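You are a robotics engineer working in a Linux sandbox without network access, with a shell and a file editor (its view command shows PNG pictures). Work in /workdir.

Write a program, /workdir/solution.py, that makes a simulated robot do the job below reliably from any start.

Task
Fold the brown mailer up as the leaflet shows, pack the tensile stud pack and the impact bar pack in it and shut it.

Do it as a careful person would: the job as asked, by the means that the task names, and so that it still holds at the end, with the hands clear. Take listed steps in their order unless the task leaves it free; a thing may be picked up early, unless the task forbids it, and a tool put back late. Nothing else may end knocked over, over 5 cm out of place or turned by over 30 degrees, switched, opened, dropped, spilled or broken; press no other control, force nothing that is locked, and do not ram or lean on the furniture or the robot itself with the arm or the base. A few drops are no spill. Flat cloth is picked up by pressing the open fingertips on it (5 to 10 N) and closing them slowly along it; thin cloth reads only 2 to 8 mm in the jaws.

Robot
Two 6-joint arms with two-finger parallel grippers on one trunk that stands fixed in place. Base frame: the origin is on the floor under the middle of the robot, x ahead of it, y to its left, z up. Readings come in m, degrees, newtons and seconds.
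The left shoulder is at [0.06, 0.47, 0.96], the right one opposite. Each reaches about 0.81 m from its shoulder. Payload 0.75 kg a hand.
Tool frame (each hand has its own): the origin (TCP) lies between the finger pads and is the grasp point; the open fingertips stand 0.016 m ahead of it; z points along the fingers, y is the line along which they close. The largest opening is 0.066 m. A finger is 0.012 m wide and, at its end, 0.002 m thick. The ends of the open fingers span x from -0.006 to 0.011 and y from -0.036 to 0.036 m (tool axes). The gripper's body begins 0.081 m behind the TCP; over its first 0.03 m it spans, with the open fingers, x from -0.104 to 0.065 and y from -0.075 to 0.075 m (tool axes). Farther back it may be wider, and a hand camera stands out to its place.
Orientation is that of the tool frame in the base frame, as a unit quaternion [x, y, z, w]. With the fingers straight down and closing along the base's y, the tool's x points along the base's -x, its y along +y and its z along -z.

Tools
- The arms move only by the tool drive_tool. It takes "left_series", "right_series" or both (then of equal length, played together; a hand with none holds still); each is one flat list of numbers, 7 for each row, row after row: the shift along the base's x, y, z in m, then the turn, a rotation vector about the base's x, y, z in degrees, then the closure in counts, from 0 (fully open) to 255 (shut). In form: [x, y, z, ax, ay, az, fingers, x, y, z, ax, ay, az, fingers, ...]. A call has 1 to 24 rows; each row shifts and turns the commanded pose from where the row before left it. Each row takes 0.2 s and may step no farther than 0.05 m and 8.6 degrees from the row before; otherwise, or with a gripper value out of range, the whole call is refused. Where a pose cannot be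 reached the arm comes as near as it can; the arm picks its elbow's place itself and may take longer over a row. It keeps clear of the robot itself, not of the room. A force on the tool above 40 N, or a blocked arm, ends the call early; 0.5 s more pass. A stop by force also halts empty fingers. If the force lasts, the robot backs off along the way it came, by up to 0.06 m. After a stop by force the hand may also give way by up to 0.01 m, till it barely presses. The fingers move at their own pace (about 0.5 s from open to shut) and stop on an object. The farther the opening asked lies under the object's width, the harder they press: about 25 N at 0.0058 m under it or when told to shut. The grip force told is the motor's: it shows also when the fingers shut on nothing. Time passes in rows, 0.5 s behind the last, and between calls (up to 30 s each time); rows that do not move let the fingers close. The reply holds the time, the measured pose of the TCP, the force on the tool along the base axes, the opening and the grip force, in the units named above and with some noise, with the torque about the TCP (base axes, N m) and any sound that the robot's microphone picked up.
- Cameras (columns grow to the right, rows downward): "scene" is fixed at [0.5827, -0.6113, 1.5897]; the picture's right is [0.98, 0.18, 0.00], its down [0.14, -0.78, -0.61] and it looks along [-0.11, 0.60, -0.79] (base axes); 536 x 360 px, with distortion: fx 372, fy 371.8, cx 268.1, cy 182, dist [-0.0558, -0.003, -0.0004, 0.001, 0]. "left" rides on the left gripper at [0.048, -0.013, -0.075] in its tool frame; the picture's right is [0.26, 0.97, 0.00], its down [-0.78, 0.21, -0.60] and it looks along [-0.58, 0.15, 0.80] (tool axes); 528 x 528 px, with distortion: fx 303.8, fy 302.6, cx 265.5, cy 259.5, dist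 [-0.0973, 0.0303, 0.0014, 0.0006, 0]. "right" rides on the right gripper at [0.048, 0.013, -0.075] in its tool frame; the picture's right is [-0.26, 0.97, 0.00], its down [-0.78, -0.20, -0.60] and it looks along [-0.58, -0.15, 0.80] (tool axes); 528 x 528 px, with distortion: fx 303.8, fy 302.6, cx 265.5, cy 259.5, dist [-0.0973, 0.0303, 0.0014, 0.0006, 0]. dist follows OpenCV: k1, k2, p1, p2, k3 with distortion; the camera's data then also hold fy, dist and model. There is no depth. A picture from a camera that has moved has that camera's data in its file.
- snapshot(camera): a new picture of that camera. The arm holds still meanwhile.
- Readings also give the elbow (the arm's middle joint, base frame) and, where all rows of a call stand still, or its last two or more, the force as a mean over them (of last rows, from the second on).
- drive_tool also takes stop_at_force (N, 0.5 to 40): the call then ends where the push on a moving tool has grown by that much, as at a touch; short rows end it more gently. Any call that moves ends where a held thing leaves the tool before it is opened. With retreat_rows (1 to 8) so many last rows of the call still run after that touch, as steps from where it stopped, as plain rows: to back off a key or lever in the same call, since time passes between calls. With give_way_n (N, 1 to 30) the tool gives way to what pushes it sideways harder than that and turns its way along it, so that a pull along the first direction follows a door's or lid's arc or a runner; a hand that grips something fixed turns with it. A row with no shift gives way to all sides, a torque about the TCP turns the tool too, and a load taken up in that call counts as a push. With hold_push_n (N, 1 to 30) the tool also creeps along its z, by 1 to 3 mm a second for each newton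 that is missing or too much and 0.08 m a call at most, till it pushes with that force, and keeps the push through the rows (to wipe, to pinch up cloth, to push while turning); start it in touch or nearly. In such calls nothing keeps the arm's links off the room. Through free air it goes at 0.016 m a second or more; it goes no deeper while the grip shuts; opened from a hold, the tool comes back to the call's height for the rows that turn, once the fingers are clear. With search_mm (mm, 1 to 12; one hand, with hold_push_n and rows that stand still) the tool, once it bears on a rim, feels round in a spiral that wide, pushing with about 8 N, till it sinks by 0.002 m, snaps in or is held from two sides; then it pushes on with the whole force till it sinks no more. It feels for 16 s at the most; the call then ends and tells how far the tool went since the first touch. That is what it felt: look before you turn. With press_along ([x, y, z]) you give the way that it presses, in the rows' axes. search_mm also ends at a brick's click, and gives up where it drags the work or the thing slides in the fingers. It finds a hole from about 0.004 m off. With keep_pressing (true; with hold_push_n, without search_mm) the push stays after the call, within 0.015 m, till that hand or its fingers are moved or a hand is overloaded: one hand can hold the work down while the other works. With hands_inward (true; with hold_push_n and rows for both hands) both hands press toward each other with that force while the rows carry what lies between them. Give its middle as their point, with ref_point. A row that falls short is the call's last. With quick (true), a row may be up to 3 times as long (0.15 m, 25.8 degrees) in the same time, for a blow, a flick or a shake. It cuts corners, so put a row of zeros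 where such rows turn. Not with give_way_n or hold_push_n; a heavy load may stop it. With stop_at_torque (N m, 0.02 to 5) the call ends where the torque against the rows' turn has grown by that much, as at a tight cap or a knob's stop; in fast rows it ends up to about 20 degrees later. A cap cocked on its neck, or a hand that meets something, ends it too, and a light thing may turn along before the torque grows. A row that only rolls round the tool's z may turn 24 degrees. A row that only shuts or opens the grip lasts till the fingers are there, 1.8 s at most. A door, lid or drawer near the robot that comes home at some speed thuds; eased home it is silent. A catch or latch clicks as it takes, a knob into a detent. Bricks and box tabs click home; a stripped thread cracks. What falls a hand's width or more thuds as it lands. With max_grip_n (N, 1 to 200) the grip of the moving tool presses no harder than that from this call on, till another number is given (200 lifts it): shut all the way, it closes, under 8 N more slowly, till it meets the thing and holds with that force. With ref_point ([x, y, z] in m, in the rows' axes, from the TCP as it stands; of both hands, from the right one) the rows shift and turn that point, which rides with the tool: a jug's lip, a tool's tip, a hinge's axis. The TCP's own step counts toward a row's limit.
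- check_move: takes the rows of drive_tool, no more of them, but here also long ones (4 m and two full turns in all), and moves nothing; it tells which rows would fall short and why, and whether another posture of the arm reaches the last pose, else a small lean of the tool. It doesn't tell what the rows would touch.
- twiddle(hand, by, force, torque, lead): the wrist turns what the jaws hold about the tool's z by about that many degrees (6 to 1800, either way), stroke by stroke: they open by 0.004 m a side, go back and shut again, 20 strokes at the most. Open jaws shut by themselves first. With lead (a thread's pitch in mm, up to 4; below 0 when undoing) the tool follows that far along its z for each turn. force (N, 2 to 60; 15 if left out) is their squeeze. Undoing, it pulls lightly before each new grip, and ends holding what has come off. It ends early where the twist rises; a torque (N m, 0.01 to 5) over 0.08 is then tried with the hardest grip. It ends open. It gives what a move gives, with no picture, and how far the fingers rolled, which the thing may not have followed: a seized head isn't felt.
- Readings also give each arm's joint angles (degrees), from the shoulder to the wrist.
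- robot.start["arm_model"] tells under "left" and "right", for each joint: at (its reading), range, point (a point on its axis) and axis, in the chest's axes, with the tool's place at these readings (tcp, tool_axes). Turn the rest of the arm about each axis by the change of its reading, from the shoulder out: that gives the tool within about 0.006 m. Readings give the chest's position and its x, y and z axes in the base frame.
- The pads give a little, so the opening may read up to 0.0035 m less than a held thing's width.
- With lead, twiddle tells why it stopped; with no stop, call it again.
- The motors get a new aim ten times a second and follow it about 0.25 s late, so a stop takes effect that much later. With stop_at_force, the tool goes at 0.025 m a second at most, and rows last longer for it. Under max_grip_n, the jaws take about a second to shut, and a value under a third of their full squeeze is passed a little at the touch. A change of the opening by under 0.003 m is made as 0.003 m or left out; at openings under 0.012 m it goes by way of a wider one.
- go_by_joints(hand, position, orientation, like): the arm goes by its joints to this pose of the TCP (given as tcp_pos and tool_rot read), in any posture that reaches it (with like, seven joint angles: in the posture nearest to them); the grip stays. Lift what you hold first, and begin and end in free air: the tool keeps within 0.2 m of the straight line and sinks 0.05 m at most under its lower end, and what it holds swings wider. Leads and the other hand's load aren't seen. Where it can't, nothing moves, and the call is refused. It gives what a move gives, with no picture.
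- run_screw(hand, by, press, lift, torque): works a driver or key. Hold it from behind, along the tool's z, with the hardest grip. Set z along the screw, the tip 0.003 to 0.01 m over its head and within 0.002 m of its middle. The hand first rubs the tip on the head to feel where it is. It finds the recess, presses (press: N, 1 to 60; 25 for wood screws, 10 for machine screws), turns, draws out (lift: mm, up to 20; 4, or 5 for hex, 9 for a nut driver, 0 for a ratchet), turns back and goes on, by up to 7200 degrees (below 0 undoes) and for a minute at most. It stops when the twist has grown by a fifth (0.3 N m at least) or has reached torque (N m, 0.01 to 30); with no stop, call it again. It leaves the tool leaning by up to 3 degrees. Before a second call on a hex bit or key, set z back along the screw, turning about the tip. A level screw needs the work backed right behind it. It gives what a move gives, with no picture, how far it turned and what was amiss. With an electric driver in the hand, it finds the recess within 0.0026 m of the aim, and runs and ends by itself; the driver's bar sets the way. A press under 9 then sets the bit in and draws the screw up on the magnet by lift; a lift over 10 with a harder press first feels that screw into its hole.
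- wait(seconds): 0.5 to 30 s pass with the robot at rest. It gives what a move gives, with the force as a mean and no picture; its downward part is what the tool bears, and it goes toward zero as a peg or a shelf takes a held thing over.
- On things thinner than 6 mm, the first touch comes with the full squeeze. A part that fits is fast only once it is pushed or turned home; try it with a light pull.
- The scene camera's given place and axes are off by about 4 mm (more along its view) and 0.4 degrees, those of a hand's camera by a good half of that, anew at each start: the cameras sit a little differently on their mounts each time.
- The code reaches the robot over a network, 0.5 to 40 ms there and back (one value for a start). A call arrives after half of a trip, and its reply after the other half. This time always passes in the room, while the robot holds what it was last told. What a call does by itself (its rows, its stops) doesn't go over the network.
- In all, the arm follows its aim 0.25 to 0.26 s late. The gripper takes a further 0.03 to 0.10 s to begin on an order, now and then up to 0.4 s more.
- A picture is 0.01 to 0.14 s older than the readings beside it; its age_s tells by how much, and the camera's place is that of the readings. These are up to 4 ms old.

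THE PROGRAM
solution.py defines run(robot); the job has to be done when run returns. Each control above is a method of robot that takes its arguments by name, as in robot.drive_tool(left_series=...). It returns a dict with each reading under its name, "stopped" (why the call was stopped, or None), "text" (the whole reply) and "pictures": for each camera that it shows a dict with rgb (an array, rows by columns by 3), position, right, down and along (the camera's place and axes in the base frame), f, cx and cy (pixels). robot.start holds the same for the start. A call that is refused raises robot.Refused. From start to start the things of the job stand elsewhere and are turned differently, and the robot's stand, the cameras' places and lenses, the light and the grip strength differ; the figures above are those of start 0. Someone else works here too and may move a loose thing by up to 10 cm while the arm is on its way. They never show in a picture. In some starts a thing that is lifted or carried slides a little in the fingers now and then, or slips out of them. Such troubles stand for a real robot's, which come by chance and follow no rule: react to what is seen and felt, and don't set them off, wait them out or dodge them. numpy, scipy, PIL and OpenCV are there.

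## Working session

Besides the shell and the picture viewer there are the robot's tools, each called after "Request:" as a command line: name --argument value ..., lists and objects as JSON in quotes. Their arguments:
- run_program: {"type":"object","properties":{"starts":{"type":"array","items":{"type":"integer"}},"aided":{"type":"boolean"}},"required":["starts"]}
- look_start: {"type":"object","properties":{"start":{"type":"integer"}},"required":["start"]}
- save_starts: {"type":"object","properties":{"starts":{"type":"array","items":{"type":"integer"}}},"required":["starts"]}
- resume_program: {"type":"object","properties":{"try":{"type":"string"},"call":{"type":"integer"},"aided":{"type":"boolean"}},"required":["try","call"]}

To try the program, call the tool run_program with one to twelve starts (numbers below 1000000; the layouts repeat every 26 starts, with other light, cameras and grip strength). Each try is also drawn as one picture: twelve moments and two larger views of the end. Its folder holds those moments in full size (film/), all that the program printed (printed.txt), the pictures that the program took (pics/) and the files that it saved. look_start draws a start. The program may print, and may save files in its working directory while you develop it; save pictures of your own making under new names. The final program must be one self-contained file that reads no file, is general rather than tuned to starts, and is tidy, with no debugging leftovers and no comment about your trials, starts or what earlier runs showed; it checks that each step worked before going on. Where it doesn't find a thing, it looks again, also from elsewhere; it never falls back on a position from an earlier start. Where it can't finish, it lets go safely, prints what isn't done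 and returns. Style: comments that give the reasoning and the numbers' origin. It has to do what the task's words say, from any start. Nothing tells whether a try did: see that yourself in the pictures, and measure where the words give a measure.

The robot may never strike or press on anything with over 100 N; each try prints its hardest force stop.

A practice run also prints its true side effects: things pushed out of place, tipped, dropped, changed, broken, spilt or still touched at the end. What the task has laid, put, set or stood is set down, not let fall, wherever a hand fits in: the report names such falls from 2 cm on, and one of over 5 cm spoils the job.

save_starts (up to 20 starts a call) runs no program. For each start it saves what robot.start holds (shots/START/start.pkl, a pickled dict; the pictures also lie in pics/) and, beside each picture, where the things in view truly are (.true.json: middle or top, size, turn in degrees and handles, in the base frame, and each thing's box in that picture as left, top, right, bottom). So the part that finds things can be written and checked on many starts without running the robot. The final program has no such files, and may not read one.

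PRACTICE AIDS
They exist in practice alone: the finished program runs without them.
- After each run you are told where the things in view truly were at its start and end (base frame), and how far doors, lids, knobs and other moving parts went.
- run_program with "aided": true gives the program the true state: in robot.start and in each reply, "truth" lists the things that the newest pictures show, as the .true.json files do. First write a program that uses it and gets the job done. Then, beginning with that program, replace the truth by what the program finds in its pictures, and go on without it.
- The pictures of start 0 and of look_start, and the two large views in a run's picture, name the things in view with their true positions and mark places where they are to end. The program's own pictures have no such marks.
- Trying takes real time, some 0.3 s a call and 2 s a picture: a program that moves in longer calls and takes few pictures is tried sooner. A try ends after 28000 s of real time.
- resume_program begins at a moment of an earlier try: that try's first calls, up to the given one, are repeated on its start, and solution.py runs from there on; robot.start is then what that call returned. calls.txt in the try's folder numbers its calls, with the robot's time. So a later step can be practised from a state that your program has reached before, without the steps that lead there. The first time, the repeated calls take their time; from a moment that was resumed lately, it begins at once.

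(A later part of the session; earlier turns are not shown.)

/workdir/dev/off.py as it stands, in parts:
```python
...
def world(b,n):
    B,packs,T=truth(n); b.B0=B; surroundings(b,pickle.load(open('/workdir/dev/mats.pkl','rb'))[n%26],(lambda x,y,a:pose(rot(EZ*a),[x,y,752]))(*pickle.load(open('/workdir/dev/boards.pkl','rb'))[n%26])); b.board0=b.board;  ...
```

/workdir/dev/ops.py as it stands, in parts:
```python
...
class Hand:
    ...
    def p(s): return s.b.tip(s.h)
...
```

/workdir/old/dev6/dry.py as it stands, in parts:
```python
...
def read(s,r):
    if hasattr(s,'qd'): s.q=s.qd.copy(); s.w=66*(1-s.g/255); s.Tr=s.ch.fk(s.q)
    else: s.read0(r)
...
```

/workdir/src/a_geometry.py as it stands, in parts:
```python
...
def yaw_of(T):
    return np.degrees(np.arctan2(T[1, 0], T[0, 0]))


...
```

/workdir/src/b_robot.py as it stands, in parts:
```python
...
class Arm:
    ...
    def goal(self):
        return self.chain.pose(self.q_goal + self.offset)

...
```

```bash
        return [cell.angles[name] for name in self.side.walls]

    def on_inner_wall(self, outer, top, inner, along=SIDE_END - INNER_X):
        crease = arc(self.hinge, WALL_HEIGHT, outer, self.out) + arc(ZERO, INNER_X - TOP_X, outer + top, self.out)
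        return arc(crease, along, outer + top + inner, self.out, SKIN)

    def under_edge(self, state, lean, depth):
        """Where the fingertip is when the free edge rests `depth` up the finger."""
        return self.on_inner_wall(*state) - arc(ZERO, depth, max(110 - lean, sum(state)), self.out)

    def at(self, point, lean, opening=0, face=-2, force=ZERO):
        return jaws(point, self.out, lean, opening, face, False, force=force, ignore=self.side.walls + self.side.ears)

    def lift_way(self, outer, top, inner):
        """Shut fingers get under the pried edge and raise the whole side to the vertical."""
        point, out = self.under_edge((outer, top, inner), 35, 15), self.out
        point[2] = max(point[2], 1)
        way = [self.at(point + out * 8 + EZ * 70, 35), self.at(point + out * 8, 35),
               self.at(point, 35, force=-out * 1.5)]
        for angle, lean, depth in ((12, 38, 15), (27, 42, 16), (45, 44, 18), (60, 42, 20), (75, 38, 22), (90, 34, 24)):
            state = angle, top + 8, inner + 8  # the creases give elastically
            way.append(self.at(self.under_edge(state, lean, depth), lean, force=arc(ZERO, 1.4, sum(state) + 90, out)))
        return way

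    def roll_way(self, outer, top, inner):
        """The inner finger's back sets the outer wall against the ears and turns the inner wall over them."""
        out = self.out
        point = self.under_edge((outer, top, inner), 38, 38) + arc(ZERO, 15, outer + top + inner - 90, out)
        way = [self.at(point + arc(ZERO, 70, 62, out), 38), self.at(point, 38)]
        for angle, lean, opening in ((outer + 8, 38, 0), ((outer + 96) / 2, 36, 0), (88, 34, 10)):
            state = min(angle, max(outer + 8, 190 - top - inner)), top + 6, inner + 6
            way.append(self.at(self.under_edge(state, lean, 39), lean, opening,
                               force=arc(ZERO, 2, sum(state) + 113, out)))
        for angle, lean, opening in ((18, 32, 18), (35, 28, 26), (55, 24, 34), (72, 20, 38)):
            state = 92, min(max(angle, top + 6), 106 - inner), inner + 12
            way.append(self.at(self.on_inner_wall(*state, 18), lean, opening,
                               force=arc(ZERO, 4.5, sum(state) + 90 + max(60 - state[1], 0) / 2, out)))
        return way + self.descent()

    def reroll_way(self, outer, *_):
        """A wall that has sprung open is still curled, so the outer finger only has to set it upright."""
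        def behind(angle, gap=0):
            return arc(self.hinge, 50, angle, self.out, SKIN + gap)

        way = [self.at(behind(outer, 7) + arc(ZERO, back, 56, self.out), 38, 54, .5) for back in (70, 0)]
        for angle, lean, opening, force in ((62, 36, 52, 1.5), (76, 28, 46, 2), (91, 20, 36, 3)):
            way.append(self.at(behind(max(angle, outer + 5)), lean, opening, .5,
                               arc(ZERO, force, angle + 90, self.out)))
        return way + self.descent()

    def descent(self):
        """The jaws go down astride the wall, and the inner finger takes the inner wall along."""
        return [self.at(self.out * x + EZ * z, lean, 36, -.1, -EZ * force)
                for x, z, lean, force in ((72, 46, 14, 4), (69, 35, 8, 3), (67, 23, 3, 2), (66, 12, 0, 0))]


def brace_way(side, states):
    """Open fingers lie across the sloping corners of a side's two ears. A state gives the angles of the front and the
    back wall, the height above the corners and the force."""
    choices = [(lean, flip) for lean in (48, 54, 60) for flip in (1, -1)]
    turns = np.array([frame(-side.out * sin(lean) - EZ * cos(lean), EY * flip) for lean, flip in choices])
    tips = [(14.3, 0, 0) if R[2, 0] < 0 else (-7.2, 0, 0) for R in turns]  # the fingers' lower flank

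    def at(front, back, height, force):
        a, b = [arc(side.out * EAR_X + out * BASE_Y, 48.8, angle, out, -44) for out, angle in ((-EY, front), (EY, back))]
        slope = np.degrees(np.arctan2((b - a)[2], (b - a)[1]))
        return Waypoint((a + b) / 2 + EZ * height, rot(EX * slope) @ turns, min(OPEN, norm(b - a) - 16), tips,
                        cost=[((lean - 54) / 6) ** 2 for lean, _ in choices], ignore=side.ears, force=-EZ * force)

    return [at(*state) for state in states]


def brace(cell, side):
    """Holds the front and back wall by this side's ears. They have to stand at 85 to 90 degrees, or the inner wall of
    the other side can't pass between them."""
    def walls():
        return vec(cell.angles['front'], cell.angles['back'])

    hand, goal = Hand(cell, side.hand), 87.3
    states = [(*walls(), height, force) for height, force in ((70, 0), (9, 0), (0, 4), (0, 10))]
    route = hand.plan(brace_way(side, states + [(goal, goal, 0, 10)]), rigid=True)
    hand.arrive(route[:2])
    hand.follow(route[2:4], 12, hold=2)
    for _ in range(4):
        look(cell, hands=[hand.other.name], move=False, doubts=dict(front=3., back=3.))
        error = abs(walls() - goal).max()
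        if error < 1.5:
            return
        states = [(*angles, 0, 10) for angles in np.linspace(walls(), goal, int(error / 3) + 2)]
        now, *ahead = [Station(cell, waypoint, route[0].index) for waypoint in brace_way(side, states)]
        seat, wider = inverse(now.pose) @ hand.arm.goal, hand.arm.goal_opening - now.opening
        hand.move(*[Goal(s.pose @ seat, s.force, np.clip(s.opening + wider, 0, OPEN)) for s in ahead], speed=12, hold=3)
        cell.angles.update(front=goal, back=goal)


UPRIGHT_WALLS = dict(back=(70, 94), front=(70, 94))


def clicked(cell):
    return cell.clicks >= 2 * len(cell.latched) + 2  # two tabs a side


def roll_side(cell, side):
    hand, wall, first = Hand(cell, side.hand), DoubleWall(side), not cell.latched
    if not first or cell.angles[side.outer] < 28:
        prying = hand.plan(wall.edge.way(), rigid=True, avoid=())
        later = hand.plan(wall.lift_way(0, 2, 16), avoid=())
        if not first:  # the other side keeps the walls square, so holding the base is enough for the roll too
            later += hand.plan(wall.roll_way(42, 3, 18), avoid=())
        hold_down(hand.other, [(-side.sign * x, 0, x / 30) for x in (0, 25, 50, 65)], hand.room_for(prying + later), 18)

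    def pry_side():
        pry(hand, prying, wall.edge)
        cell.angles.update({side.top: 2, side.inner: 14})
        look(cell, {side.inner: (-2, 34)}, [hand.name])

    def lift_side():
        lifting = hand.plan(wall.lift_way(*wall.state(cell)))
        hand.arrive(lifting[:2])
        hand.follow(lifting[2:])
        cell.angles[side.outer] = 42
        hand.follow(lifting[-2:-6:-1], 60, loaded=False)
        hand.leave(side.out * 30 + EZ * 60)
        look(cell, {side.outer: (0, 60), side.inner: (0, 40)}, [hand.name], focus=('front', 'back') * first)

    repeat_until(lambda: wall.on_inner_wall(*wall.state(cell))[2] > 8, pry_side, 5, 'the side stays flat')
    repeat_until(lambda: cell.angles[side.outer] >= 28, lift_side, 2, 'the outer wall stays flat')
    if first:
        if cell.holder:
            hand.other.leave()
        brace(cell, LEFT if side is RIGHT else RIGHT)
    state = wall.state(cell)
    route = hand.plan((wall.reroll_way if sum(state[1:]) > 70 else wall.roll_way)(*state))
    hand.arrive(route[:2])
    hand.follow(route[2:-5], 35, turn=15)
    hand.follow(route[-5:-4], 25, turn=15)
    if not first:
        attempt(hand.other.leave)  # it stands where the inner wall comes down
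    hand.follow(route[-4:], 25, turn=15)
    cell.angles.update(side.rolled)
    squeeze_side(cell, side, braced=first)


def squeeze_side(cell, side, braced=False):
    """The jaws are astride the double wall, which is 9 mm thick when shut. They squeeze its foot till the tabs reach
    their slots; where that doesn't click, they take hold of it and draw it down."""
    hand = Hand(cell, side.hand)
    cell.holder, hand.arm.point = None, TIP
    if braced:
        attempt(hand.other.to, hand.other.point + EZ * 4, ZERO, speed=20)
    hand.grip(4.5)
    for tries_left in (3, 2, 1, 0):
        hand.grip(15, 2)
        hand.to((*hand.point[:2], 18), speed=30)
        if clicked(cell) or not tries_left:
            break
        hand.grip(8)
        hand.to((*hand.point[:2], 3), speed=15, hold=1)
    hand.to(hand.aim + EZ * 6, opening=34)
    hand.leave((0, 0, 60))
    if braced:
        hand.other.leave((0, 0, 40))
    look(cell, UPRIGHT_WALLS, slack=18, either=(side.rolled, side.sprung))


def press_tabs(cell, side):
    """Presses on the narrow top of a wall that stands but hasn't clicked."""
    hand, turns = Hand(cell, side.hand), turns_within(32)
    cost = (1 + turns[:, 2, 2]) * 60 + turns[:, 1, 0] ** 2 * 2
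    for y, force in ((0, 12), (-30, 15), (30, 15)):
        if clicked(cell):
            break
        top = vec(side.sign * 94, y, WALL_HEIGHT + SKIN)
        route = hand.plan([Waypoint(top, turns, normal=-EZ, back=back, cost=cost, touch=CREASES * (back == 0))
                           for back in (45, 8, 0)], rigid=True)
        hand.arrive(route[:2])
        hand.follow(route[2:], 15)
        hand.to(route[2].point, -EZ * force, hold=3)
        hand.leave((0, 0, 30))
    look(cell, {**UPRIGHT_WALLS, 'lid': (-40, 10)}, either=(side.rolled,) + (side.sprung,) * (not clicked(cell)))


def latch_side(cell, side):
    if cell.angles[side.outer] < 80:
        roll_side(cell, side)
    else:
        hand, wall = Hand(cell, side.hand), DoubleWall(side)
        route = hand.plan([wall.at(side.out * 95 + EZ * z, 0, 38, 0) for z in (95, 60, 13)], rigid=True)
        hand.arrive(route[:2])
        glance(cell, hand.other.name)
        hand.follow(route[2:], 30)
        squeeze_side(cell, side)
    need(cell.angles[side.outer] > 80, 'the side wall has sprung open')
    if not clicked(cell):
        press_tabs(cell, side)
    cell.tab_presses += 1
    # A wall that still stands after three rounds of this is latched, even if a click went unheard.
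    if clicked(cell) or (cell.tab_presses > 2 and cell.angles[side.outer] > 80):
        cell.latched.add(side.hand)
        cell.clicks, cell.tab_presses = 2 * len(cell.latched), 0
        cell.angles.update(dict.fromkeys(side.ears, 90.))


EOF
cat > g_placing.py <<'EOF'
# ----------------------------------------------------------------------------------------------------------------------
# Where the mailer lies. The arms reach round it only in some places, so it is moved between the stages of the job.
# ----------------------------------------------------------------------------------------------------------------------

STAGES = ('loosen', 'back', 'front', 'sides', 'close')
# The ranges (lowest, highest, tolerance) of x, y and yaw in which the planner finds room for a stage's moves.
WORKPLACES = dict(on_the_way=((260, 395, 10), (10, 200, 10), (-180, 180, 1)),
                  back=((240, 385, 10), (10, 235, 10), (-66, -8, 3)),
                  front=((335, 390, 8), (10, 210, 12), (-66, -46, 3)),
                  sides=((345, 385, 10), (25, 120, 10), (-94, -85, 2)),
                  close=((365, 385, 12), (35, 62, 10), (-88, -80, 3)))
PLACE_LOW, PLACE_STEP, PLACE_COUNT = vec(235, 5, -98), vec(10, 10, 4), (18, 24, 23)  # the places that are weighed


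def laid(places, *points):
    """Points (x, y) of the box frame, with the mailer at each of these places (rows of x, y, yaw)."""
    x, y = vec(*points)[:, :2].T
    c, s = cos(places[:, 2:]), sin(places[:, 2:])
    return np.stack([places[:, :1] + c * x - s * y, places[:, 1:2] + s * x + c * y, 0 * c * x + BENCH_HEIGHT + 8], -1)


def footprint(angles):
    T = panel_poses(angles)
    points = np.vstack([apply(T[name], fill_points(panel.outline, 18, 999)) for name, panel in PANELS.items()])
    return points[points[:, 2] < 25]


def low_things_gap(cell, places, *points):
    return np.min([box_gap(laid(places, *points), T, half + EZ * 20).min(1) for T, half in cell.low_things()], 0)


def plate_gap(places, ear):
    """By how much an ear misses the trunk's plate while its wall is folded."""
    points = np.vstack([card_points(IDENTITY, {PANELS[ear].parent: angle}, [ear]) for angle in range(30, 150, 6)])
    hull = cv2.convexHull(np.float32(points[points[:, 2] > 27, :2]))[:, 0]  # lower points pass under the plate
    return laid(places, *hull)[..., 0].min(1) - PLATE_EDGE


def place_cost(cell, places, stage):
    """How badly each of these places suits a stage."""
    def on_mat(*points):
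        return apply(inverse(cell.mat), laid(places, *points))[..., :2]

    def beyond(value, tolerance, low=-np.inf, high=np.inf):
        return (outside(value, low, high) / tolerance) ** 2

    if stage == 'loosen':
        # Some spot of the front edge should overhang the mat and be clear of the trunk.
        spots = [(x, -FRONT_END) for x in FRONT_PRY_XS]
        x, y, _ = np.moveaxis(laid(places, *spots), -1, 0)
        cost = np.minimum(beyond(on_mat(*spots)[..., 1], 3, high=-221), 7) + beyond(x - .3 * np.maximum(y, 0), 5, 205)
        return cost.min(1) + np.minimum(place_cost(cell, places, 'back'), 8)
    cost = sum(beyond(value, tolerance, low, high) for value, (low, high, tolerance) in zip(places.T, WORKPLACES[stage]))
    # The base has to rest on the bench, and on the mat where it is held down.
    cost = (cost + beyond(on_mat((BASE_X, -BASE_Y), (-BASE_X, -BASE_Y))[..., 1].min(1), 15, BENCH_EDGE - 30)
            + beyond(on_mat((60, 0), (-60, 0))[..., 1].min(1), 10, BENCH_EDGE + 20)
            + beyond(abs(on_mat((0, 0))[:, 0]).max(1), 25, high=160))
    if stage == 'back':  # the hand works at the wing's edge, between the leaflet and its own shoulder
        edge = wing_edge().point
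        return (cost + beyond(on_mat(edge)[:, 0, 1], 5, high=118) + beyond(plate_gap(places, LEFT.back_ear), 10, -8)
                + beyond(norm(laid(places, edge)[:, 0, :2] - SHOULDER['left'][:2], axis=1), 10, 240))
    # The lid leans back towards the leaflet.
    cost = cost + beyond(on_mat((-137, 140), (137, 140))[..., 1].max(1), 10, high=215 if stage == 'front' else 170)
    if stage == 'front':
        cost = (cost + beyond(places @ (1, 1, 3), 15, 0, 344) + beyond(plate_gap(places, LEFT.front_ear), 2, 8)
                + beyond(low_things_gap(cell, places, (80, -135)), 8, 25))
    if stage == 'sides':  # an edge right at the mat's rim is hard to pry
        at_rim = abs(abs(on_mat((SIDE_END, 0), (-SIDE_END, 0))).max(2) - 193) < 11
        cost = cost + 1.5 * at_rim.sum(1) + beyond(low_things_gap(cell, places, (235, 0)), 10, 30)
    return cost


def choose_place(cell, stages, shunned):
    """The way to where the mailer should lie for the first of these stages, and for the later ones if that costs
    little: no pose if it can stay, else one or two. `shunned` holds (pose, cost) of places found wanting."""
    here, outline = place_of(cell.box), footprint(cell.angles)
    places = PLACE_LOW + PLACE_STEP * np.indices(PLACE_COUNT).reshape(3, -1).T
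    gaps = np.concatenate([low_things_gap(cell, some, *outline) for some in np.array_split(places, 20)])
    gap_here = low_things_gap(cell, here[None], *outline)[0]

    def apart(a, b):
        return norm((a - b) * (1, 1, 2.5), axis=-1)

    def cost_of(rows):
        return (place_cost(cell, rows, stages[0]) + sum(np.minimum(place_cost(cell, rows, s), 3) * .6 for s in stages[1:])
                + sum(c * np.exp(-(apart(rows, place_of(T)) / 30) ** 2) for T, c in shunned))

    def passes(a, b):
        """Whether the straight way keeps off the board and the packs."""
        way = np.moveaxis((a + (b - a) * np.linspace(.1, 1, 10)[:, None, None] - PLACE_LOW) / PLACE_STEP, -1, 0)
        least = ndimage.map_coordinates(gaps.reshape(PLACE_COUNT), way, order=1, mode='nearest').min(0)
        return least >= min(gap_here - 1.5, 10)

    cost = cost_of(places) + (outside(gaps, 20) / 8) ** 2 + BLOCKED * (gaps < 5) + 2 + apart(places, here) / 150
    staying = cost_of(here[None])[0] + (outside(gap_here, 12) / 8) ** 2 * (cell.angles['back'] > 60)
    stopovers = places[passes(here, places) & (place_cost(cell, places, 'on_the_way') < 2)]
    for i in np.argsort(cost)[:300]:
        if cost[i] >= staying:
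            break
        if passes(here, places[i][None])[0]:
            return [cell.lying_at(*places[i])]
        via = stopovers[passes(stopovers, places[i])]
        if len(via):
            return [cell.lying_at(*via[(apart(via, here) + apart(via, places[i])).argmin()]), cell.lying_at(*places[i])]
    return []


def rehearse(cell, stage, box):
    """The planner's cost for a stage's tightest move, with the mailer at this pose and the arms parked."""
    ahead = copy.copy(cell)
    ahead.box, ahead.arms = box, {hand: copy.copy(arm) for hand, arm in cell.arms.items()}
    for hand, arm in ahead.arms.items():
        arm.q_goal = arm.chain.posture(PARK[hand]) - arm.offset
    if stage == 'loosen':
        return plan_front_pry(ahead).cost
    if stage == 'front':
        return plan_front_sweep(ahead).cost * .8  # the sum of two hands' costs
    ways = []
    if stage == 'back':
        ways = [('left', heave_way(6, 0)), ('left', back_way(38, 0))]
    if stage == 'sides':
        ways = [(side.hand, ear_way(ahead, side, name)) for side in SIDES for name in open_ears(ahead, side)]
    return max((plan_turning(ahead, hand, way, avoid=()).cost for hand, way in ways), default=0)


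def slide_blank(cell, target):
    """Both hands press on the flat blank and slide it: card on the mat has a friction of 0.35, fingers on card more."""
    start, press, hands = cell.box, 13, [Hand(cell, name) for name in HANDS]
    steps = int(norm(apply(target - start, (EX * 128, -EX * 128)), axis=1).max() / 25) + 1
    boxes = [between(start, target, share) for share in np.linspace(0, 1, steps + 1)]
    routes, avoid = [], ()
    for hand, side in zip(hands, SIDES):
        spots = [(side.sign * x, y, abs(x - 128) / 30 + abs(y) / 40) for x in (30, 70, 128, 185) for y in (-30, 0, 30)]
        way = [hold_way(spots, force=press, box=box)[k]
               for box, k in ((start, 0), (start, 2), (boxes[steps // 2], 2), (target, 2), (target, 0))]
        routes.append(hand.plan(way, rigid=True, avoid=avoid))
        avoid = hand.room_for(routes[-1][:2])
    spots, seats, drags = [route[1].point for route in routes], [], np.zeros((2, 3))
    for hand, route, spot in zip(hands, routes, spots):
        hand.arrive(route[:1])
        if not seats:
            glance(cell, hand.other.name)
        touch_down(hand, spot, press)
        seats.append(inverse(start) @ hand.pose_at((*spot[:2], hand.point[2])))
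    for before, after in zip(boxes, boxes[1:]):
        goals = {}
        for hand, spot, seat, drag in zip(hands, spots, seats, drags):
            way = apply(after - before, spot) @ start[:3, :3]
            force = .35 * press * way / max(norm(way), 4) + drag - EZ * press
            goals[hand.name] = [Goal(between(before, after, .15) @ seat, force), Goal(after @ seat, force)]
        cell.move(goals, speed=40)
        drags = np.clip(drags + [.5 * (hand.force - hand.arm.push @ start[:3, :3]) * LEVEL for hand in hands], -2, 2)
    for arm in cell.arms.values():
        arm.q_goal = arm.q
    cell.move({hand: [Goal(arm.goal, -EZ * press), Goal(arm.goal, ZERO), Goal(arm.goal @ shift(-EZ * 15)),
                      Goal(arm.goal @ shift(-EZ * 70))] for hand, arm in cell.arms.items()}, speed=80, free=True)
    cell.box = target
    look(cell, slack=30)


def tow_way(cell, target):
    """The mailer is taken by its front wall once that stands, else by its lid, and moved just clear of the mat."""
    states = [({}, shift(EZ * rise) @ between(cell.box, target, share))
              for share, rise in ((0, 0), (0, 2.5), (.33, 2.5), (.67, 2.5), (1, 2.5), (1, 0))]
    away = [(back, ZERO) for back in (0, 35, 70)]
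    if cell.angles['front'] > 65:
        grasps = [((x, -99), (sin(g), cos(g)), (g / 30) ** 2 + abs(x) / 60)
                  for x in (-55, -28, 28, 55) for g in range(-50, 51, 10)]
        return pinch_way(cell, 'front', grasps, states, away)
    grasps = [((sign * 60, 226), (-sign * sin(g), -cos(g)), (g / 40) ** 2) for sign in (-1, 1) for g in range(-20, 81, 10)]
    return pinch_way(cell, 'lid', grasps, states, away, (100, 60), touch=('tuck',) + WINGS)


def tow_mailer(cell, target):
    """Moves the mailer with either hand, all the way or as far as one grasp allows."""
    options = []
    for share in (1, .66, .4):
        for name in HANDS:
            goal = between(cell.box, target, share)
            route = plan_rigid(cell, name, tow_way(cell, goal), avoid=())
            options.append((route.cost + 40 * (1 - share), Hand(cell, name), route, goal))
        if min(option[0] for option in options) < 25:
            break
    cost, hand, route, goal = min(options, key=lambda option: option[0])
    need(cost < 1.5 * BLOCKED, 'there is no room to take hold of the mailer')
    hand.other.park()
    close_in(hand, route, hand.name)
    hand.follow(route[3:9], 70, turn=20, free=True, hold=1)
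    cell.box = goal
    hand.release()
    hand.follow(route[10:], 80, free=True)
    look(cell, slack=20)


def close_in(hand, route, watcher):
    """Takes hold of a panel along the first stations of a pinch_way."""
    hand.arrive(route[:2])
    glance(hand.cell, watcher)
    hand.follow(route[2:3], 80, free=True)
    hand.settle()
    hand.pinch()


def position(cell, stage):
    if stage == 'close' and cell.angles['lid'] > 25:  # the lid already covers the wall to take hold of
        return
    shunned, moves = [], 0
    while moves < 5:
        way = choose_place(cell, STAGES[STAGES.index(stage):], shunned)
        target = way[-1] if way else cell.box
        if len(shunned) < 7 and not any(np.allclose(target, T) for T, _ in shunned):
            cost = rehearse(cell, stage, target)
            if cost > 70:
                shunned.append((target, min(cost - 50, 200) / 6))
                continue
        if not way:
            return
        (tow_mailer if cell.angles['back'] > 60 else slide_blank)(cell, way[0])
        moves += 1


EOF
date
```

```text
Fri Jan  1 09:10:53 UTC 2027
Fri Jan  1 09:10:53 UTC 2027
```

```bash
cd /workdir; sh mk.sh probe; export OMP_NUM_THREADS=1; (ONLY=ready nohup python dev/dry2.py 11 22 8 0 1 2 3 5 6 7 9 10 12 13 14 15 16 17 18 19 20 21 23 24 25 > /tmp/dry2/ready.txt 2>&1 &)
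```

```text
3480 solution.py
```

Request:
run_program --starts '[160,161]' --aided true

```text
start 160: the program ran to its end; ended at 155 s after 79 calls; force stops 0; side effects: none; picture: runs/110_start160/film.png
truly, at the start (base frame, m): brown mailer middle [0.371, 0.027, 0.741], turned -53.0 degrees; tensile stud pack middle [0.647, -0.148, 0.756], turned -17.0 degrees; brown mailer inside top [0.375, 0.029, 0.743], turned -53.0 degrees; impact bar pack middle [0.62, -0.24, 0.756], turned -17.0 degrees; brown mailer right front ear middle [0.374, -0.125, 0.741], turned to -0.0 degrees (shut 90.0, open 0.0); brown mailer right inner wall middle [0.488, -0.127, 0.741], turned to 0.0 degrees (shut 90.0, open 0.0); brown mailer right wall top middle [0.469, -0.101, 0.741], turned to 0.0 degrees (shut 90.0, open 0.0); brown mailer right outer wall middle [0.449, -0.075, 0.741], turned to 0.0 degrees (shut 90.0, open 0.0); brown mailer left outer wall middle [0.294, 0.129, 0.741], turned to 0.0 degrees (shut 90.0, open 0.0); brown mailer left front ear middle [0.226, 0.07, 0.741], turned to -0.0 degrees (shut 90.0, open 0.0); brown mailer left wall top middle [0.274, 0.155, 0.741], turned to 0.0 degrees (shut 90.0, open 0.0); brown mailer left inner wall middle [0.255, 0.181, 0.741], turned to 0.0 degrees (shut 90.0, open 0.0); brown mailer front wall middle [0.299, -0.028, 0.741], turned to 0.0 degrees (shut 90.0, open 0.0); brown mailer left back ear middle [0.369, 0.179, 0.741], turned to 0.0 degrees (shut 90.0, open 0.0); dispatch board middle [0.634, -0.194, 0.744], turned -17.0 degrees; brown mailer back wall middle [0.444, 0.082, 0.741], turned to -0.0 degrees (shut 90.0, open 0.0)
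truly, at the end (base frame, m): brown mailer middle [0.371, 0.027, 0.741], turned -53.0 degrees; tensile stud pack middle [0.647, -0.148, 0.756], turned -17.0 degrees; brown mailer inside top [0.375, 0.029, 0.743], turned -53.0 degrees; impact bar pack middle [0.62, -0.24, 0.756], turned -17.0 degrees; dispatch board middle [0.634, -0.194, 0.744], turned -17.0 degrees; brown mailer right inner wall middle [0.488, -0.127, 0.741], turned to 0.0 degrees (shut 90.0, open 0.0); brown mailer right wall top middle [0.469, -0.101, 0.741], turned to 0.0 degrees (shut 90.0, open 0.0); brown mailer right outer wall middle [0.449, -0.075, 0.741], turned to 0.0 degrees (shut 90.0, open 0.0); brown mailer right back ear middle [0.517, -0.016, 0.741], turned to 0.0 degrees (shut 90.0, open 0.0); brown mailer right front ear middle [0.374, -0.125, 0.741], turned to -0.0 degrees (shut 90.0, open 0.0); brown mailer right lid wing middle [0.582, 0.05, 0.741], turned to 0.0 degrees (shut 90.0, open 0.0); brown mailer left back ear middle [0.369, 0.179, 0.741], turned to 0.0 degrees (shut 90.0, open 0.0); brown mailer left lid wing middle [0.451, 0.224, 0.741], turned to 0.0 degrees (shut 90.0, open 0.0); brown mailer left inner wall middle [0.255, 0.181, 0.741], turned to 0.0 degrees (shut 90.0, open 0.0); brown mailer left wall top middle [0.274, 0.155, 0.741], turned to 0.0 degrees (shut 90.0, open 0.0); brown mailer left outer wall middle [0.294, 0.129, 0.741], turned to 0.0 degrees (shut 90.0, open 0.0)
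truly, parts that move: brown mailer right front ear turns from 90 (shut) to 0 (open) degrees: -0 at the start, -0 to -0 on the way, -0 at the end; brown mailer right inner wall turns from 90 (shut) to 0 (open) degrees: 0 at the start, 0 to 0 on the way, 0 at the end; brown mailer right wall top turns from 90 (shut) to 0 (open) degrees: 0 at the start, 0 to 0 on the way, 0 at the end; brown mailer right outer wall turns from 90 (shut) to 0 (open) degrees: 0 at the start, 0 to 0 on the way, 0 at the end; brown mailer left outer wall turns from 90 (shut) to 0 (open) degrees: 0 at the start, 0 to 0 on the way, 0 at the end; brown mailer left front ear turns from 90 (shut) to 0 (open) degrees: -0 at the start, -0 to -0 on the way, -0 at the end; brown mailer left wall top turns from 90 (shut) to 0 (open) degrees: 0 at the start, 0 to 0 on the way, 0 at the end; brown mailer left inner wall turns from 90 (shut) to 0 (open) degrees: 0 at the start, 0 to 0 on the way, 0 at the end
Stopped: Plate.__init__() missing 1 required positional argument: 'contrast'. Not done: the whole job.

start 161: the program ran to its end; ended at 158 s after 79 calls; force stops 0; side effects: none; picture: runs/110_start161/film.png
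truly, at the start (base frame, m): brown mailer middle [0.304, 0.164, 0.741], turned -47.0 degrees; tensile stud pack middle [0.616, -0.078, 0.756], turned -97.0 degrees; brown mailer inside top [0.307, 0.167, 0.743], turned -47.0 degrees; impact bar pack middle [0.521, -0.067, 0.756], turned -97.0 degrees; brown mailer back wall middle [0.37, 0.227, 0.741], turned to -0.0 degrees (shut 90.0, open 0.0); brown mailer right front ear middle [0.323, 0.013, 0.741], turned to -0.0 degrees (shut 90.0, open 0.0); brown mailer lid middle [0.435, 0.288, 0.741], turned to -0.0 degrees (shut 90.0, open 0.0); brown mailer right back ear middle [0.454, 0.137, 0.741], turned to 0.0 degrees (shut 90.0, open 0.0); brown mailer right inner wall middle [0.437, 0.024, 0.741], turned to 0.0 degrees (shut 90.0, open 0.0); brown mailer right wall top middle [0.415, 0.047, 0.741], turned to 0.0 degrees (shut 90.0, open 0.0); brown mailer right lid wing middle [0.511, 0.21, 0.741], turned to 0.0 degrees (shut 90.0, open 0.0); brown mailer right outer wall middle [0.392, 0.071, 0.741], turned to 0.0 degrees (shut 90.0, open 0.0); brown mailer left back ear middle [0.285, 0.314, 0.741], turned to 0.0 degrees (shut 90.0, open 0.0); brown mailer left lid wing middle [0.361, 0.368, 0.741], turned to 0.0 degrees (shut 90.0, open 0.0); brown mailer tuck flap middle [0.497, 0.347, 0.741], turned to -0.0 degrees (shut 90.0, open 0.0); brown mailer left outer wall middle [0.216, 0.257, 0.741], turned to 0.0 degrees (shut 90.0, open 0.0)
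truly, at the end (base frame, m): brown mailer middle [0.304, 0.164, 0.741], turned -47.0 degrees; tensile stud pack middle [0.616, -0.078, 0.756], turned -97.0 degrees; brown mailer inside top [0.307, 0.167, 0.743], turned -47.0 degrees; impact bar pack middle [0.521, -0.067, 0.756], turned -97.0 degrees; dispatch board middle [0.568, -0.072, 0.744], turned -97.0 degrees; brown mailer right inner wall middle [0.437, 0.024, 0.741], turned to 0.0 degrees (shut 90.0, open 0.0); brown mailer right wall top middle [0.415, 0.047, 0.741], turned to 0.0 degrees (shut 90.0, open 0.0); brown mailer right outer wall middle [0.392, 0.071, 0.741], turned to 0.0 degrees (shut 90.0, open 0.0); brown mailer right front ear middle [0.323, 0.013, 0.741], turned to -0.0 degrees (shut 90.0, open 0.0); brown mailer right back ear middle [0.454, 0.137, 0.741], turned to 0.0 degrees (shut 90.0, open 0.0); brown mailer left back ear middle [0.285, 0.314, 0.741], turned to 0.0 degrees (shut 90.0, open 0.0); brown mailer left lid wing middle [0.361, 0.368, 0.741], turned to 0.0 degrees (shut 90.0, open 0.0); brown mailer back wall middle [0.37, 0.227, 0.741], turned to -0.0 degrees (shut 90.0, open 0.0); brown mailer lid middle [0.435, 0.288, 0.741], turned to -0.0 degrees (shut 90.0, open 0.0); brown mailer left outer wall middle [0.216, 0.257, 0.741], turned to 0.0 degrees (shut 90.0, open 0.0); brown mailer left wall top middle [0.194, 0.281, 0.741], turned to 0.0 degrees (shut 90.0, open 0.0)
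truly, parts that move: brown mailer back wall turns from 90 (shut) to 0 (open) degrees: -0 at the start, -0 to -0 on the way, -0 at the end; brown mailer right front ear turns from 90 (shut) to 0 (open) degrees: -0 at the start, -0 to -0 on the way, -0 at the end; brown mailer lid turns from 90 (shut) to 0 (open) degrees: -0 at the start, -0 to -0 on the way, -0 at the end; brown mailer right back ear turns from 90 (shut) to 0 (open) degrees: 0 at the start, 0 to 0 on the way, 0 at the end; brown mailer right inner wall turns from 90 (shut) to 0 (open) degrees: 0 at the start, 0 to 0 on the way, 0 at the end; brown mailer right wall top turns from 90 (shut) to 0 (open) degrees: 0 at the start, 0 to 0 on the way, 0 at the end; brown mailer right lid wing turns from 90 (shut) to 0 (open) degrees: 0 at the start, 0 to 0 on the way, 0 at the end; brown mailer right outer wall turns from 90 (shut) to 0 (open) degrees: 0 at the start, 0 to 0 on the way, 0 at the end
Stopped: Plate.__init__() missing 1 required positional argument: 'contrast'. Not done: the whole job.
```

```bash
cd /workdir; cat /tmp/dry2/ready.txt; for d in $(ls -td runs/* | head -2); do echo $d; cat $d/printed.txt | tail -5; grep -A12 CRASH $d/log.txt; grep -h "=====\|FAILED\|!!\|^move" $d/log.txt | cut -c1-200; done
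```

```text
11 ok 5 nudge-i3 aside-i0 in-i27 nudge-t64 aside-t3 in-t31
22 ok 5 in-i17 nudge-t48 nudge-t73 aside-t15 in-t34
8 ok 1 in-t28 nudge-i26 in-i14
0 ok 1 in-t35 aside-i12 in-i16
1 ok 4 aside-t1 in-t35 nudge-i19 aside-i12 in-i20
2 ok 2 in-t35 nudge-i18 aside-i13 in-i4
3 ok 4 aside-t16 in-t34 nudge-i53 aside-i3 in-i27
5 ok 2 aside-i1 in-i8 aside-t17 in-t36
6 ok 2 aside-i3 in-i33 aside-t9 in-t40
7 ok 2 aside-t1 in-t31 aside-i40 in-i21
9 ok 1 in-i15 aside-t47 in-t34
10 ok 1 in-t31 aside-i13 in-i6
12 ok 2 in-i29 aside-t6 in-t28
13 ok 3 room24 in-i7 aside-t0 in-t29
14 ok 5 aside-i4 in-i8 aside-t7 in-t32
15 ok 0 in-t28 in-i12
16 ok 6 room-1 aside-t19 in-t36 nudge-i67 aside-i4 in-i23
17 ok 9 aside-i3 in-i10 aside-t19 in-t58
18 ok 3 push_board:80 room-1 aside-i1 in-i12 aside-t1 in-t28
19 ok 2 in-t31 aside-i1 in-i11
20 ok 4 aside-t0 in-t35 nudge-i6 aside-i1 in-i9
21 ok 3 aside-i4 in-i38 aside-t17 in-t34
23 ok 2 in-t33 aside-i6 in-i3
24 ok 20 room15 aside-i8 in-i24 nudge-t62 nudge-t3 aside-i1 aside-t3 aside-t1 aside-t1 aside-t1 aside-t1 aside-t1 aside-t1 aside-t1 aside-t1 aside-t1 aside-t1
25 ok 6 aside-t23 aside-t1 in-t35 nudge-i75 aside-i4 in-i27
runs/110_start160
Stopped: Plate.__init__() missing 1 required positional argument: 'contrast'. Not done: the whole job.
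CRASH Traceback (most recent call last):
  File "solution.py", line 3400, in run
    take_stock(cell)
    ~~~~~~~~~~^^^^^^
  File "solution.py", line 3392, in take_stock
    see_pack(cell, pack)
    ~~~~~~~~^^^^^^^^^^^^
  File "solution.py", line 3446, in see_pack
    _see0(cell, pack); t = _S['truth'].get(pack.name)
    ~~~~~^^^^^^^^^^^^
  File "solution.py", line 2678, in see_pack
    label = pack.label()
  File "solution.py", line 2608, in label
runs/110_start161
Stopped: Plate.__init__() missing 1 required positional argument: 'contrast'. Not done: the whole job.
CRASH Traceback (most recent call last):
  File "solution.py", line 3400, in run
    take_stock(cell)
    ~~~~~~~~~~^^^^^^
  File "solution.py", line 3392, in take_stock
    see_pack(cell, pack)
    ~~~~~~~~^^^^^^^^^^^^
  File "solution.py", line 3446, in see_pack
    _see0(cell, pack); t = _S['truth'].get(pack.name)
    ~~~~~^^^^^^^^^^^^
  File "solution.py", line 2678, in see_pack
    label = pack.label()
  File "solution.py", line 2608, in label
```

```bash
cd /workdir; sed -n 84,116p src/d_vision.py; export OMP_NUM_THREADS=1; LAST="ready ten" python dev/dry.py 24; grep "^move" /tmp/dry/24.txt
cat > /tmp/t24.py <<'EOF'
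import sys; sys.argv=sys.argv[:1]
exec(open('/workdir/dev/dry2.py').read())
_pp=plan_packing
def plan_packing(c,p,o):
    r=_pp(c,p,o); print('   packing',p.name[:3],p.centre.round(),round(yaw_of(p.pose)),round(r.cost),[x.centre.round() for x in o]); return r
_c2=choose_move
def choose_move(c,p): m=_c2(c,p); print(m.kind,m.pack.name[:3],m.goal[:3,3].round(),round(yaw_of(m.goal)),round(m.cost)); return m
c=world(24); print(c.board[:3,3],yaw_of(c.board))
for s in steps_of(c)[:3]: carry_out(c,s._replace(needed=False))
EOF
python /tmp/t24.py | head -70
```

```text
        self.pose, self.tint, self.contrast = T, np.float32(tint), contrast
        self.angles = {}
        self.edges_seen = self.edges_met = 0  # of the silhouette, in the last fit
        self.covariance = None

    def likeness(self, inside, beyond):
        return (hue(inside, self.tint) - hue(beyond, self.tint)) / self.contrast


class Plate(Model):
    """A flat rectangle at some height over its pose."""

    def __init__(self, T, size, tint, contrast, height=0.):
        super().__init__(T, tint, contrast)
        rim = border(rectangle(size), max(2.5, size[1] / 20))
        self.points, self.normals = rim[:, :3] + EZ * height, rim[:, 3:]

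    def edges(self, camera, crease=None):
        normals = self.normals @ self.pose[:3, :3].T
        count = len(normals)
        return (apply(self.pose, self.points), normals, np.cross(normals, self.pose[:3, 2]), np.ones(count, bool),
                np.zeros((count, 0, 3)))


class Label(Plate):
    """A pack's white label: much brighter than the coloured top round it, which lacks the tint."""

    def likeness(self, inside, beyond):
        brighter = np.log((inside.min(-1) + 8) / (beyond.min(-1) + 8)) / .5
        return np.minimum(brighter, -hue(beyond, self.tint) / self.contrast)


def blank_edges():
24 ok 3 room19 aside-i9 in-i5 nudge-t63 aside-t16 in-t41
move aside impact bar pack 9 {} [ 560. -180.  746.] 160
move in impact bar pack 5 {'body': 14} [362.  19. 751.] 5
move nudge tensile stud pack 63 {'reach': 16, 'limit': 1, 'wrist': 5} [590. -48. 756.] 19
move aside tensile stud pack 16 {'finger': 1} [ 620. -240.  746.] 60
move in tensile stud pack 41 {'finger': 0, 'body': 0} [373.  51. 751.] -85
[545.40298929 -17.62763766 748.        ] 153.0
   packing imp [547. -72. 756.] -26 1431 []
   packing imp [ 560. -200.  746.] 140 26 []
aside imp [ 560. -200.  746.] 140 8
   packing imp [ 571. -211.  746.] -40 24 []
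in imp [362.  19. 751.] 5 24
   packing ten [590.  14. 756.] -26 3286 [array([ 571., -211.,  746.])]
nudge ten [586. -46. 756.] 19 62
   packing ten [586. -46. 756.] 19 1367 [array([ 571., -211.,  746.])]
   packing ten [ 580. -120.  756.] 20 815 [array([ 571., -211.,  746.])]
   packing ten [ 580. -120.  756.] 0 812 [array([ 571., -211.,  746.])]
nudge ten [593. -61. 756.] 31 3
   packing ten [593. -61. 756.] 31 1037 [array([ 571., -211.,  746.])]
   packing ten [ 580. -120.  756.] 20 815 [array([ 571., -211.,  746.])]
   packing ten [ 580. -120.  756.] 0 812 [array([ 571., -211.,  746.])]
aside imp [ 580. -220.  746.] 0 1
   packing ten [593. -61. 756.] 31 1037 [array([ 580., -220.,  746.])]
   packing ten [ 580. -120.  756.] 20 815 [array([ 580., -220.,  746.])]
   packing ten [ 580. -120.  756.] 0 812 [array([ 580., -220.,  746.])]
aside ten [ 580. -120.  756.] 0 3
   packing ten [ 580. -120.  756.] 0 812 [array([ 580., -220.,  746.])]
   packing ten [ 580. -120.  756.] 20 815 [array([ 580., -220.,  746.])]
   packing ten [ 580. -120.  756.] 0 812 [array([ 580., -220.,  746.])]
aside ten [ 580. -120.  756.] 0 1
   packing ten [ 580. -120.  756.] 0 812 [array([ 580., -220.,  746.])]
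   packing ten [ 580. -120.  756.] 20 815 [array([ 580., -220.,  746.])]
   packing ten [ 580. -120.  756.] 0 812 [array([ 580., -220.,  746.])]
aside ten [ 580. -120.  756.] 0 1
   packing ten [ 580. -120.  756.] 0 812 [array([ 580., -220.,  746.])]
   packing ten [ 580. -120.  756.] 20 815 [array([ 580., -220.,  746.])]
   packing ten [ 580. -120.  756.] 0 812 [array([ 580., -220.,  746.])]
aside ten [ 580. -120.  756.] 0 1
   packing ten [ 580. -120.  756.] 0 812 [array([ 580., -220.,  746.])]
   packing ten [ 580. -120.  756.] 20 815 [array([ 580., -220.,  746.])]
   packing ten [ 580. -120.  756.] 0 812 [array([ 580., -220.,  746.])]
aside ten [ 580. -120.  756.] 0 1
   packing ten [ 580. -120.  756.] 0 812 [array([ 580., -220.,  746.])]
   packing ten [ 580. -120.  756.] 20 815 [array([ 580., -220.,  746.])]
   packing ten [ 580. -120.  756.] 0 812 [array([ 580., -220.,  746.])]
aside ten [ 580. -120.  756.] 0 1
   packing ten [ 580. -120.  756.] 0 812 [array([ 580., -220.,  746.])]
   packing ten [ 580. -120.  756.] 20 815 [array([ 580., -220.,  746.])]
   packing ten [ 580. -120.  756.] 0 812 [array([ 580., -220.,  746.])]
aside ten [ 580. -120.  756.] 0 1
   packing ten [ 580. -120.  756.] 0 812 [array([ 580., -220.,  746.])]
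   packing ten [ 580. -120.  756.] 20 815 [array([ 580., -220.,  746.])]
   packing ten [ 580. -120.  756.] 0 812 [array([ 580., -220.,  746.])]
aside ten [ 580. -120.  756.] 0 1
   packing ten [ 580. -120.  756.] 0 812 [array([ 580., -220.,  746.])]
   packing ten [ 580. -120.  756.] 20 815 [array([ 580., -220.,  746.])]
   packing ten [ 580. -120.  756.] 0 812 [array([ 580., -220.,  746.])]
aside ten [ 580. -120.  756.] 0 1
   packing ten [ 580. -120.  756.] 0 812 [array([ 580., -220.,  746.])]
   packing ten [ 580. -120.  756.] 20 815 [array([ 580., -220.,  746.])]
   packing ten [ 580. -120.  756.] 0 812 [array([ 580., -220.,  746.])]
aside ten [ 580. -120.  756.] 0 1
   packing ten [ 580. -120.  756.] 0 812 [array([ 580., -220.,  746.])]
   packing ten [ 580. -120.  756.] 20 815 [array([ 580., -220.,  746.])]
   packing ten [ 580. -120.  756.] 0 812 [array([ 580., -220.,  746.])]
aside ten [ 580. -120.  756.] 0 1
```

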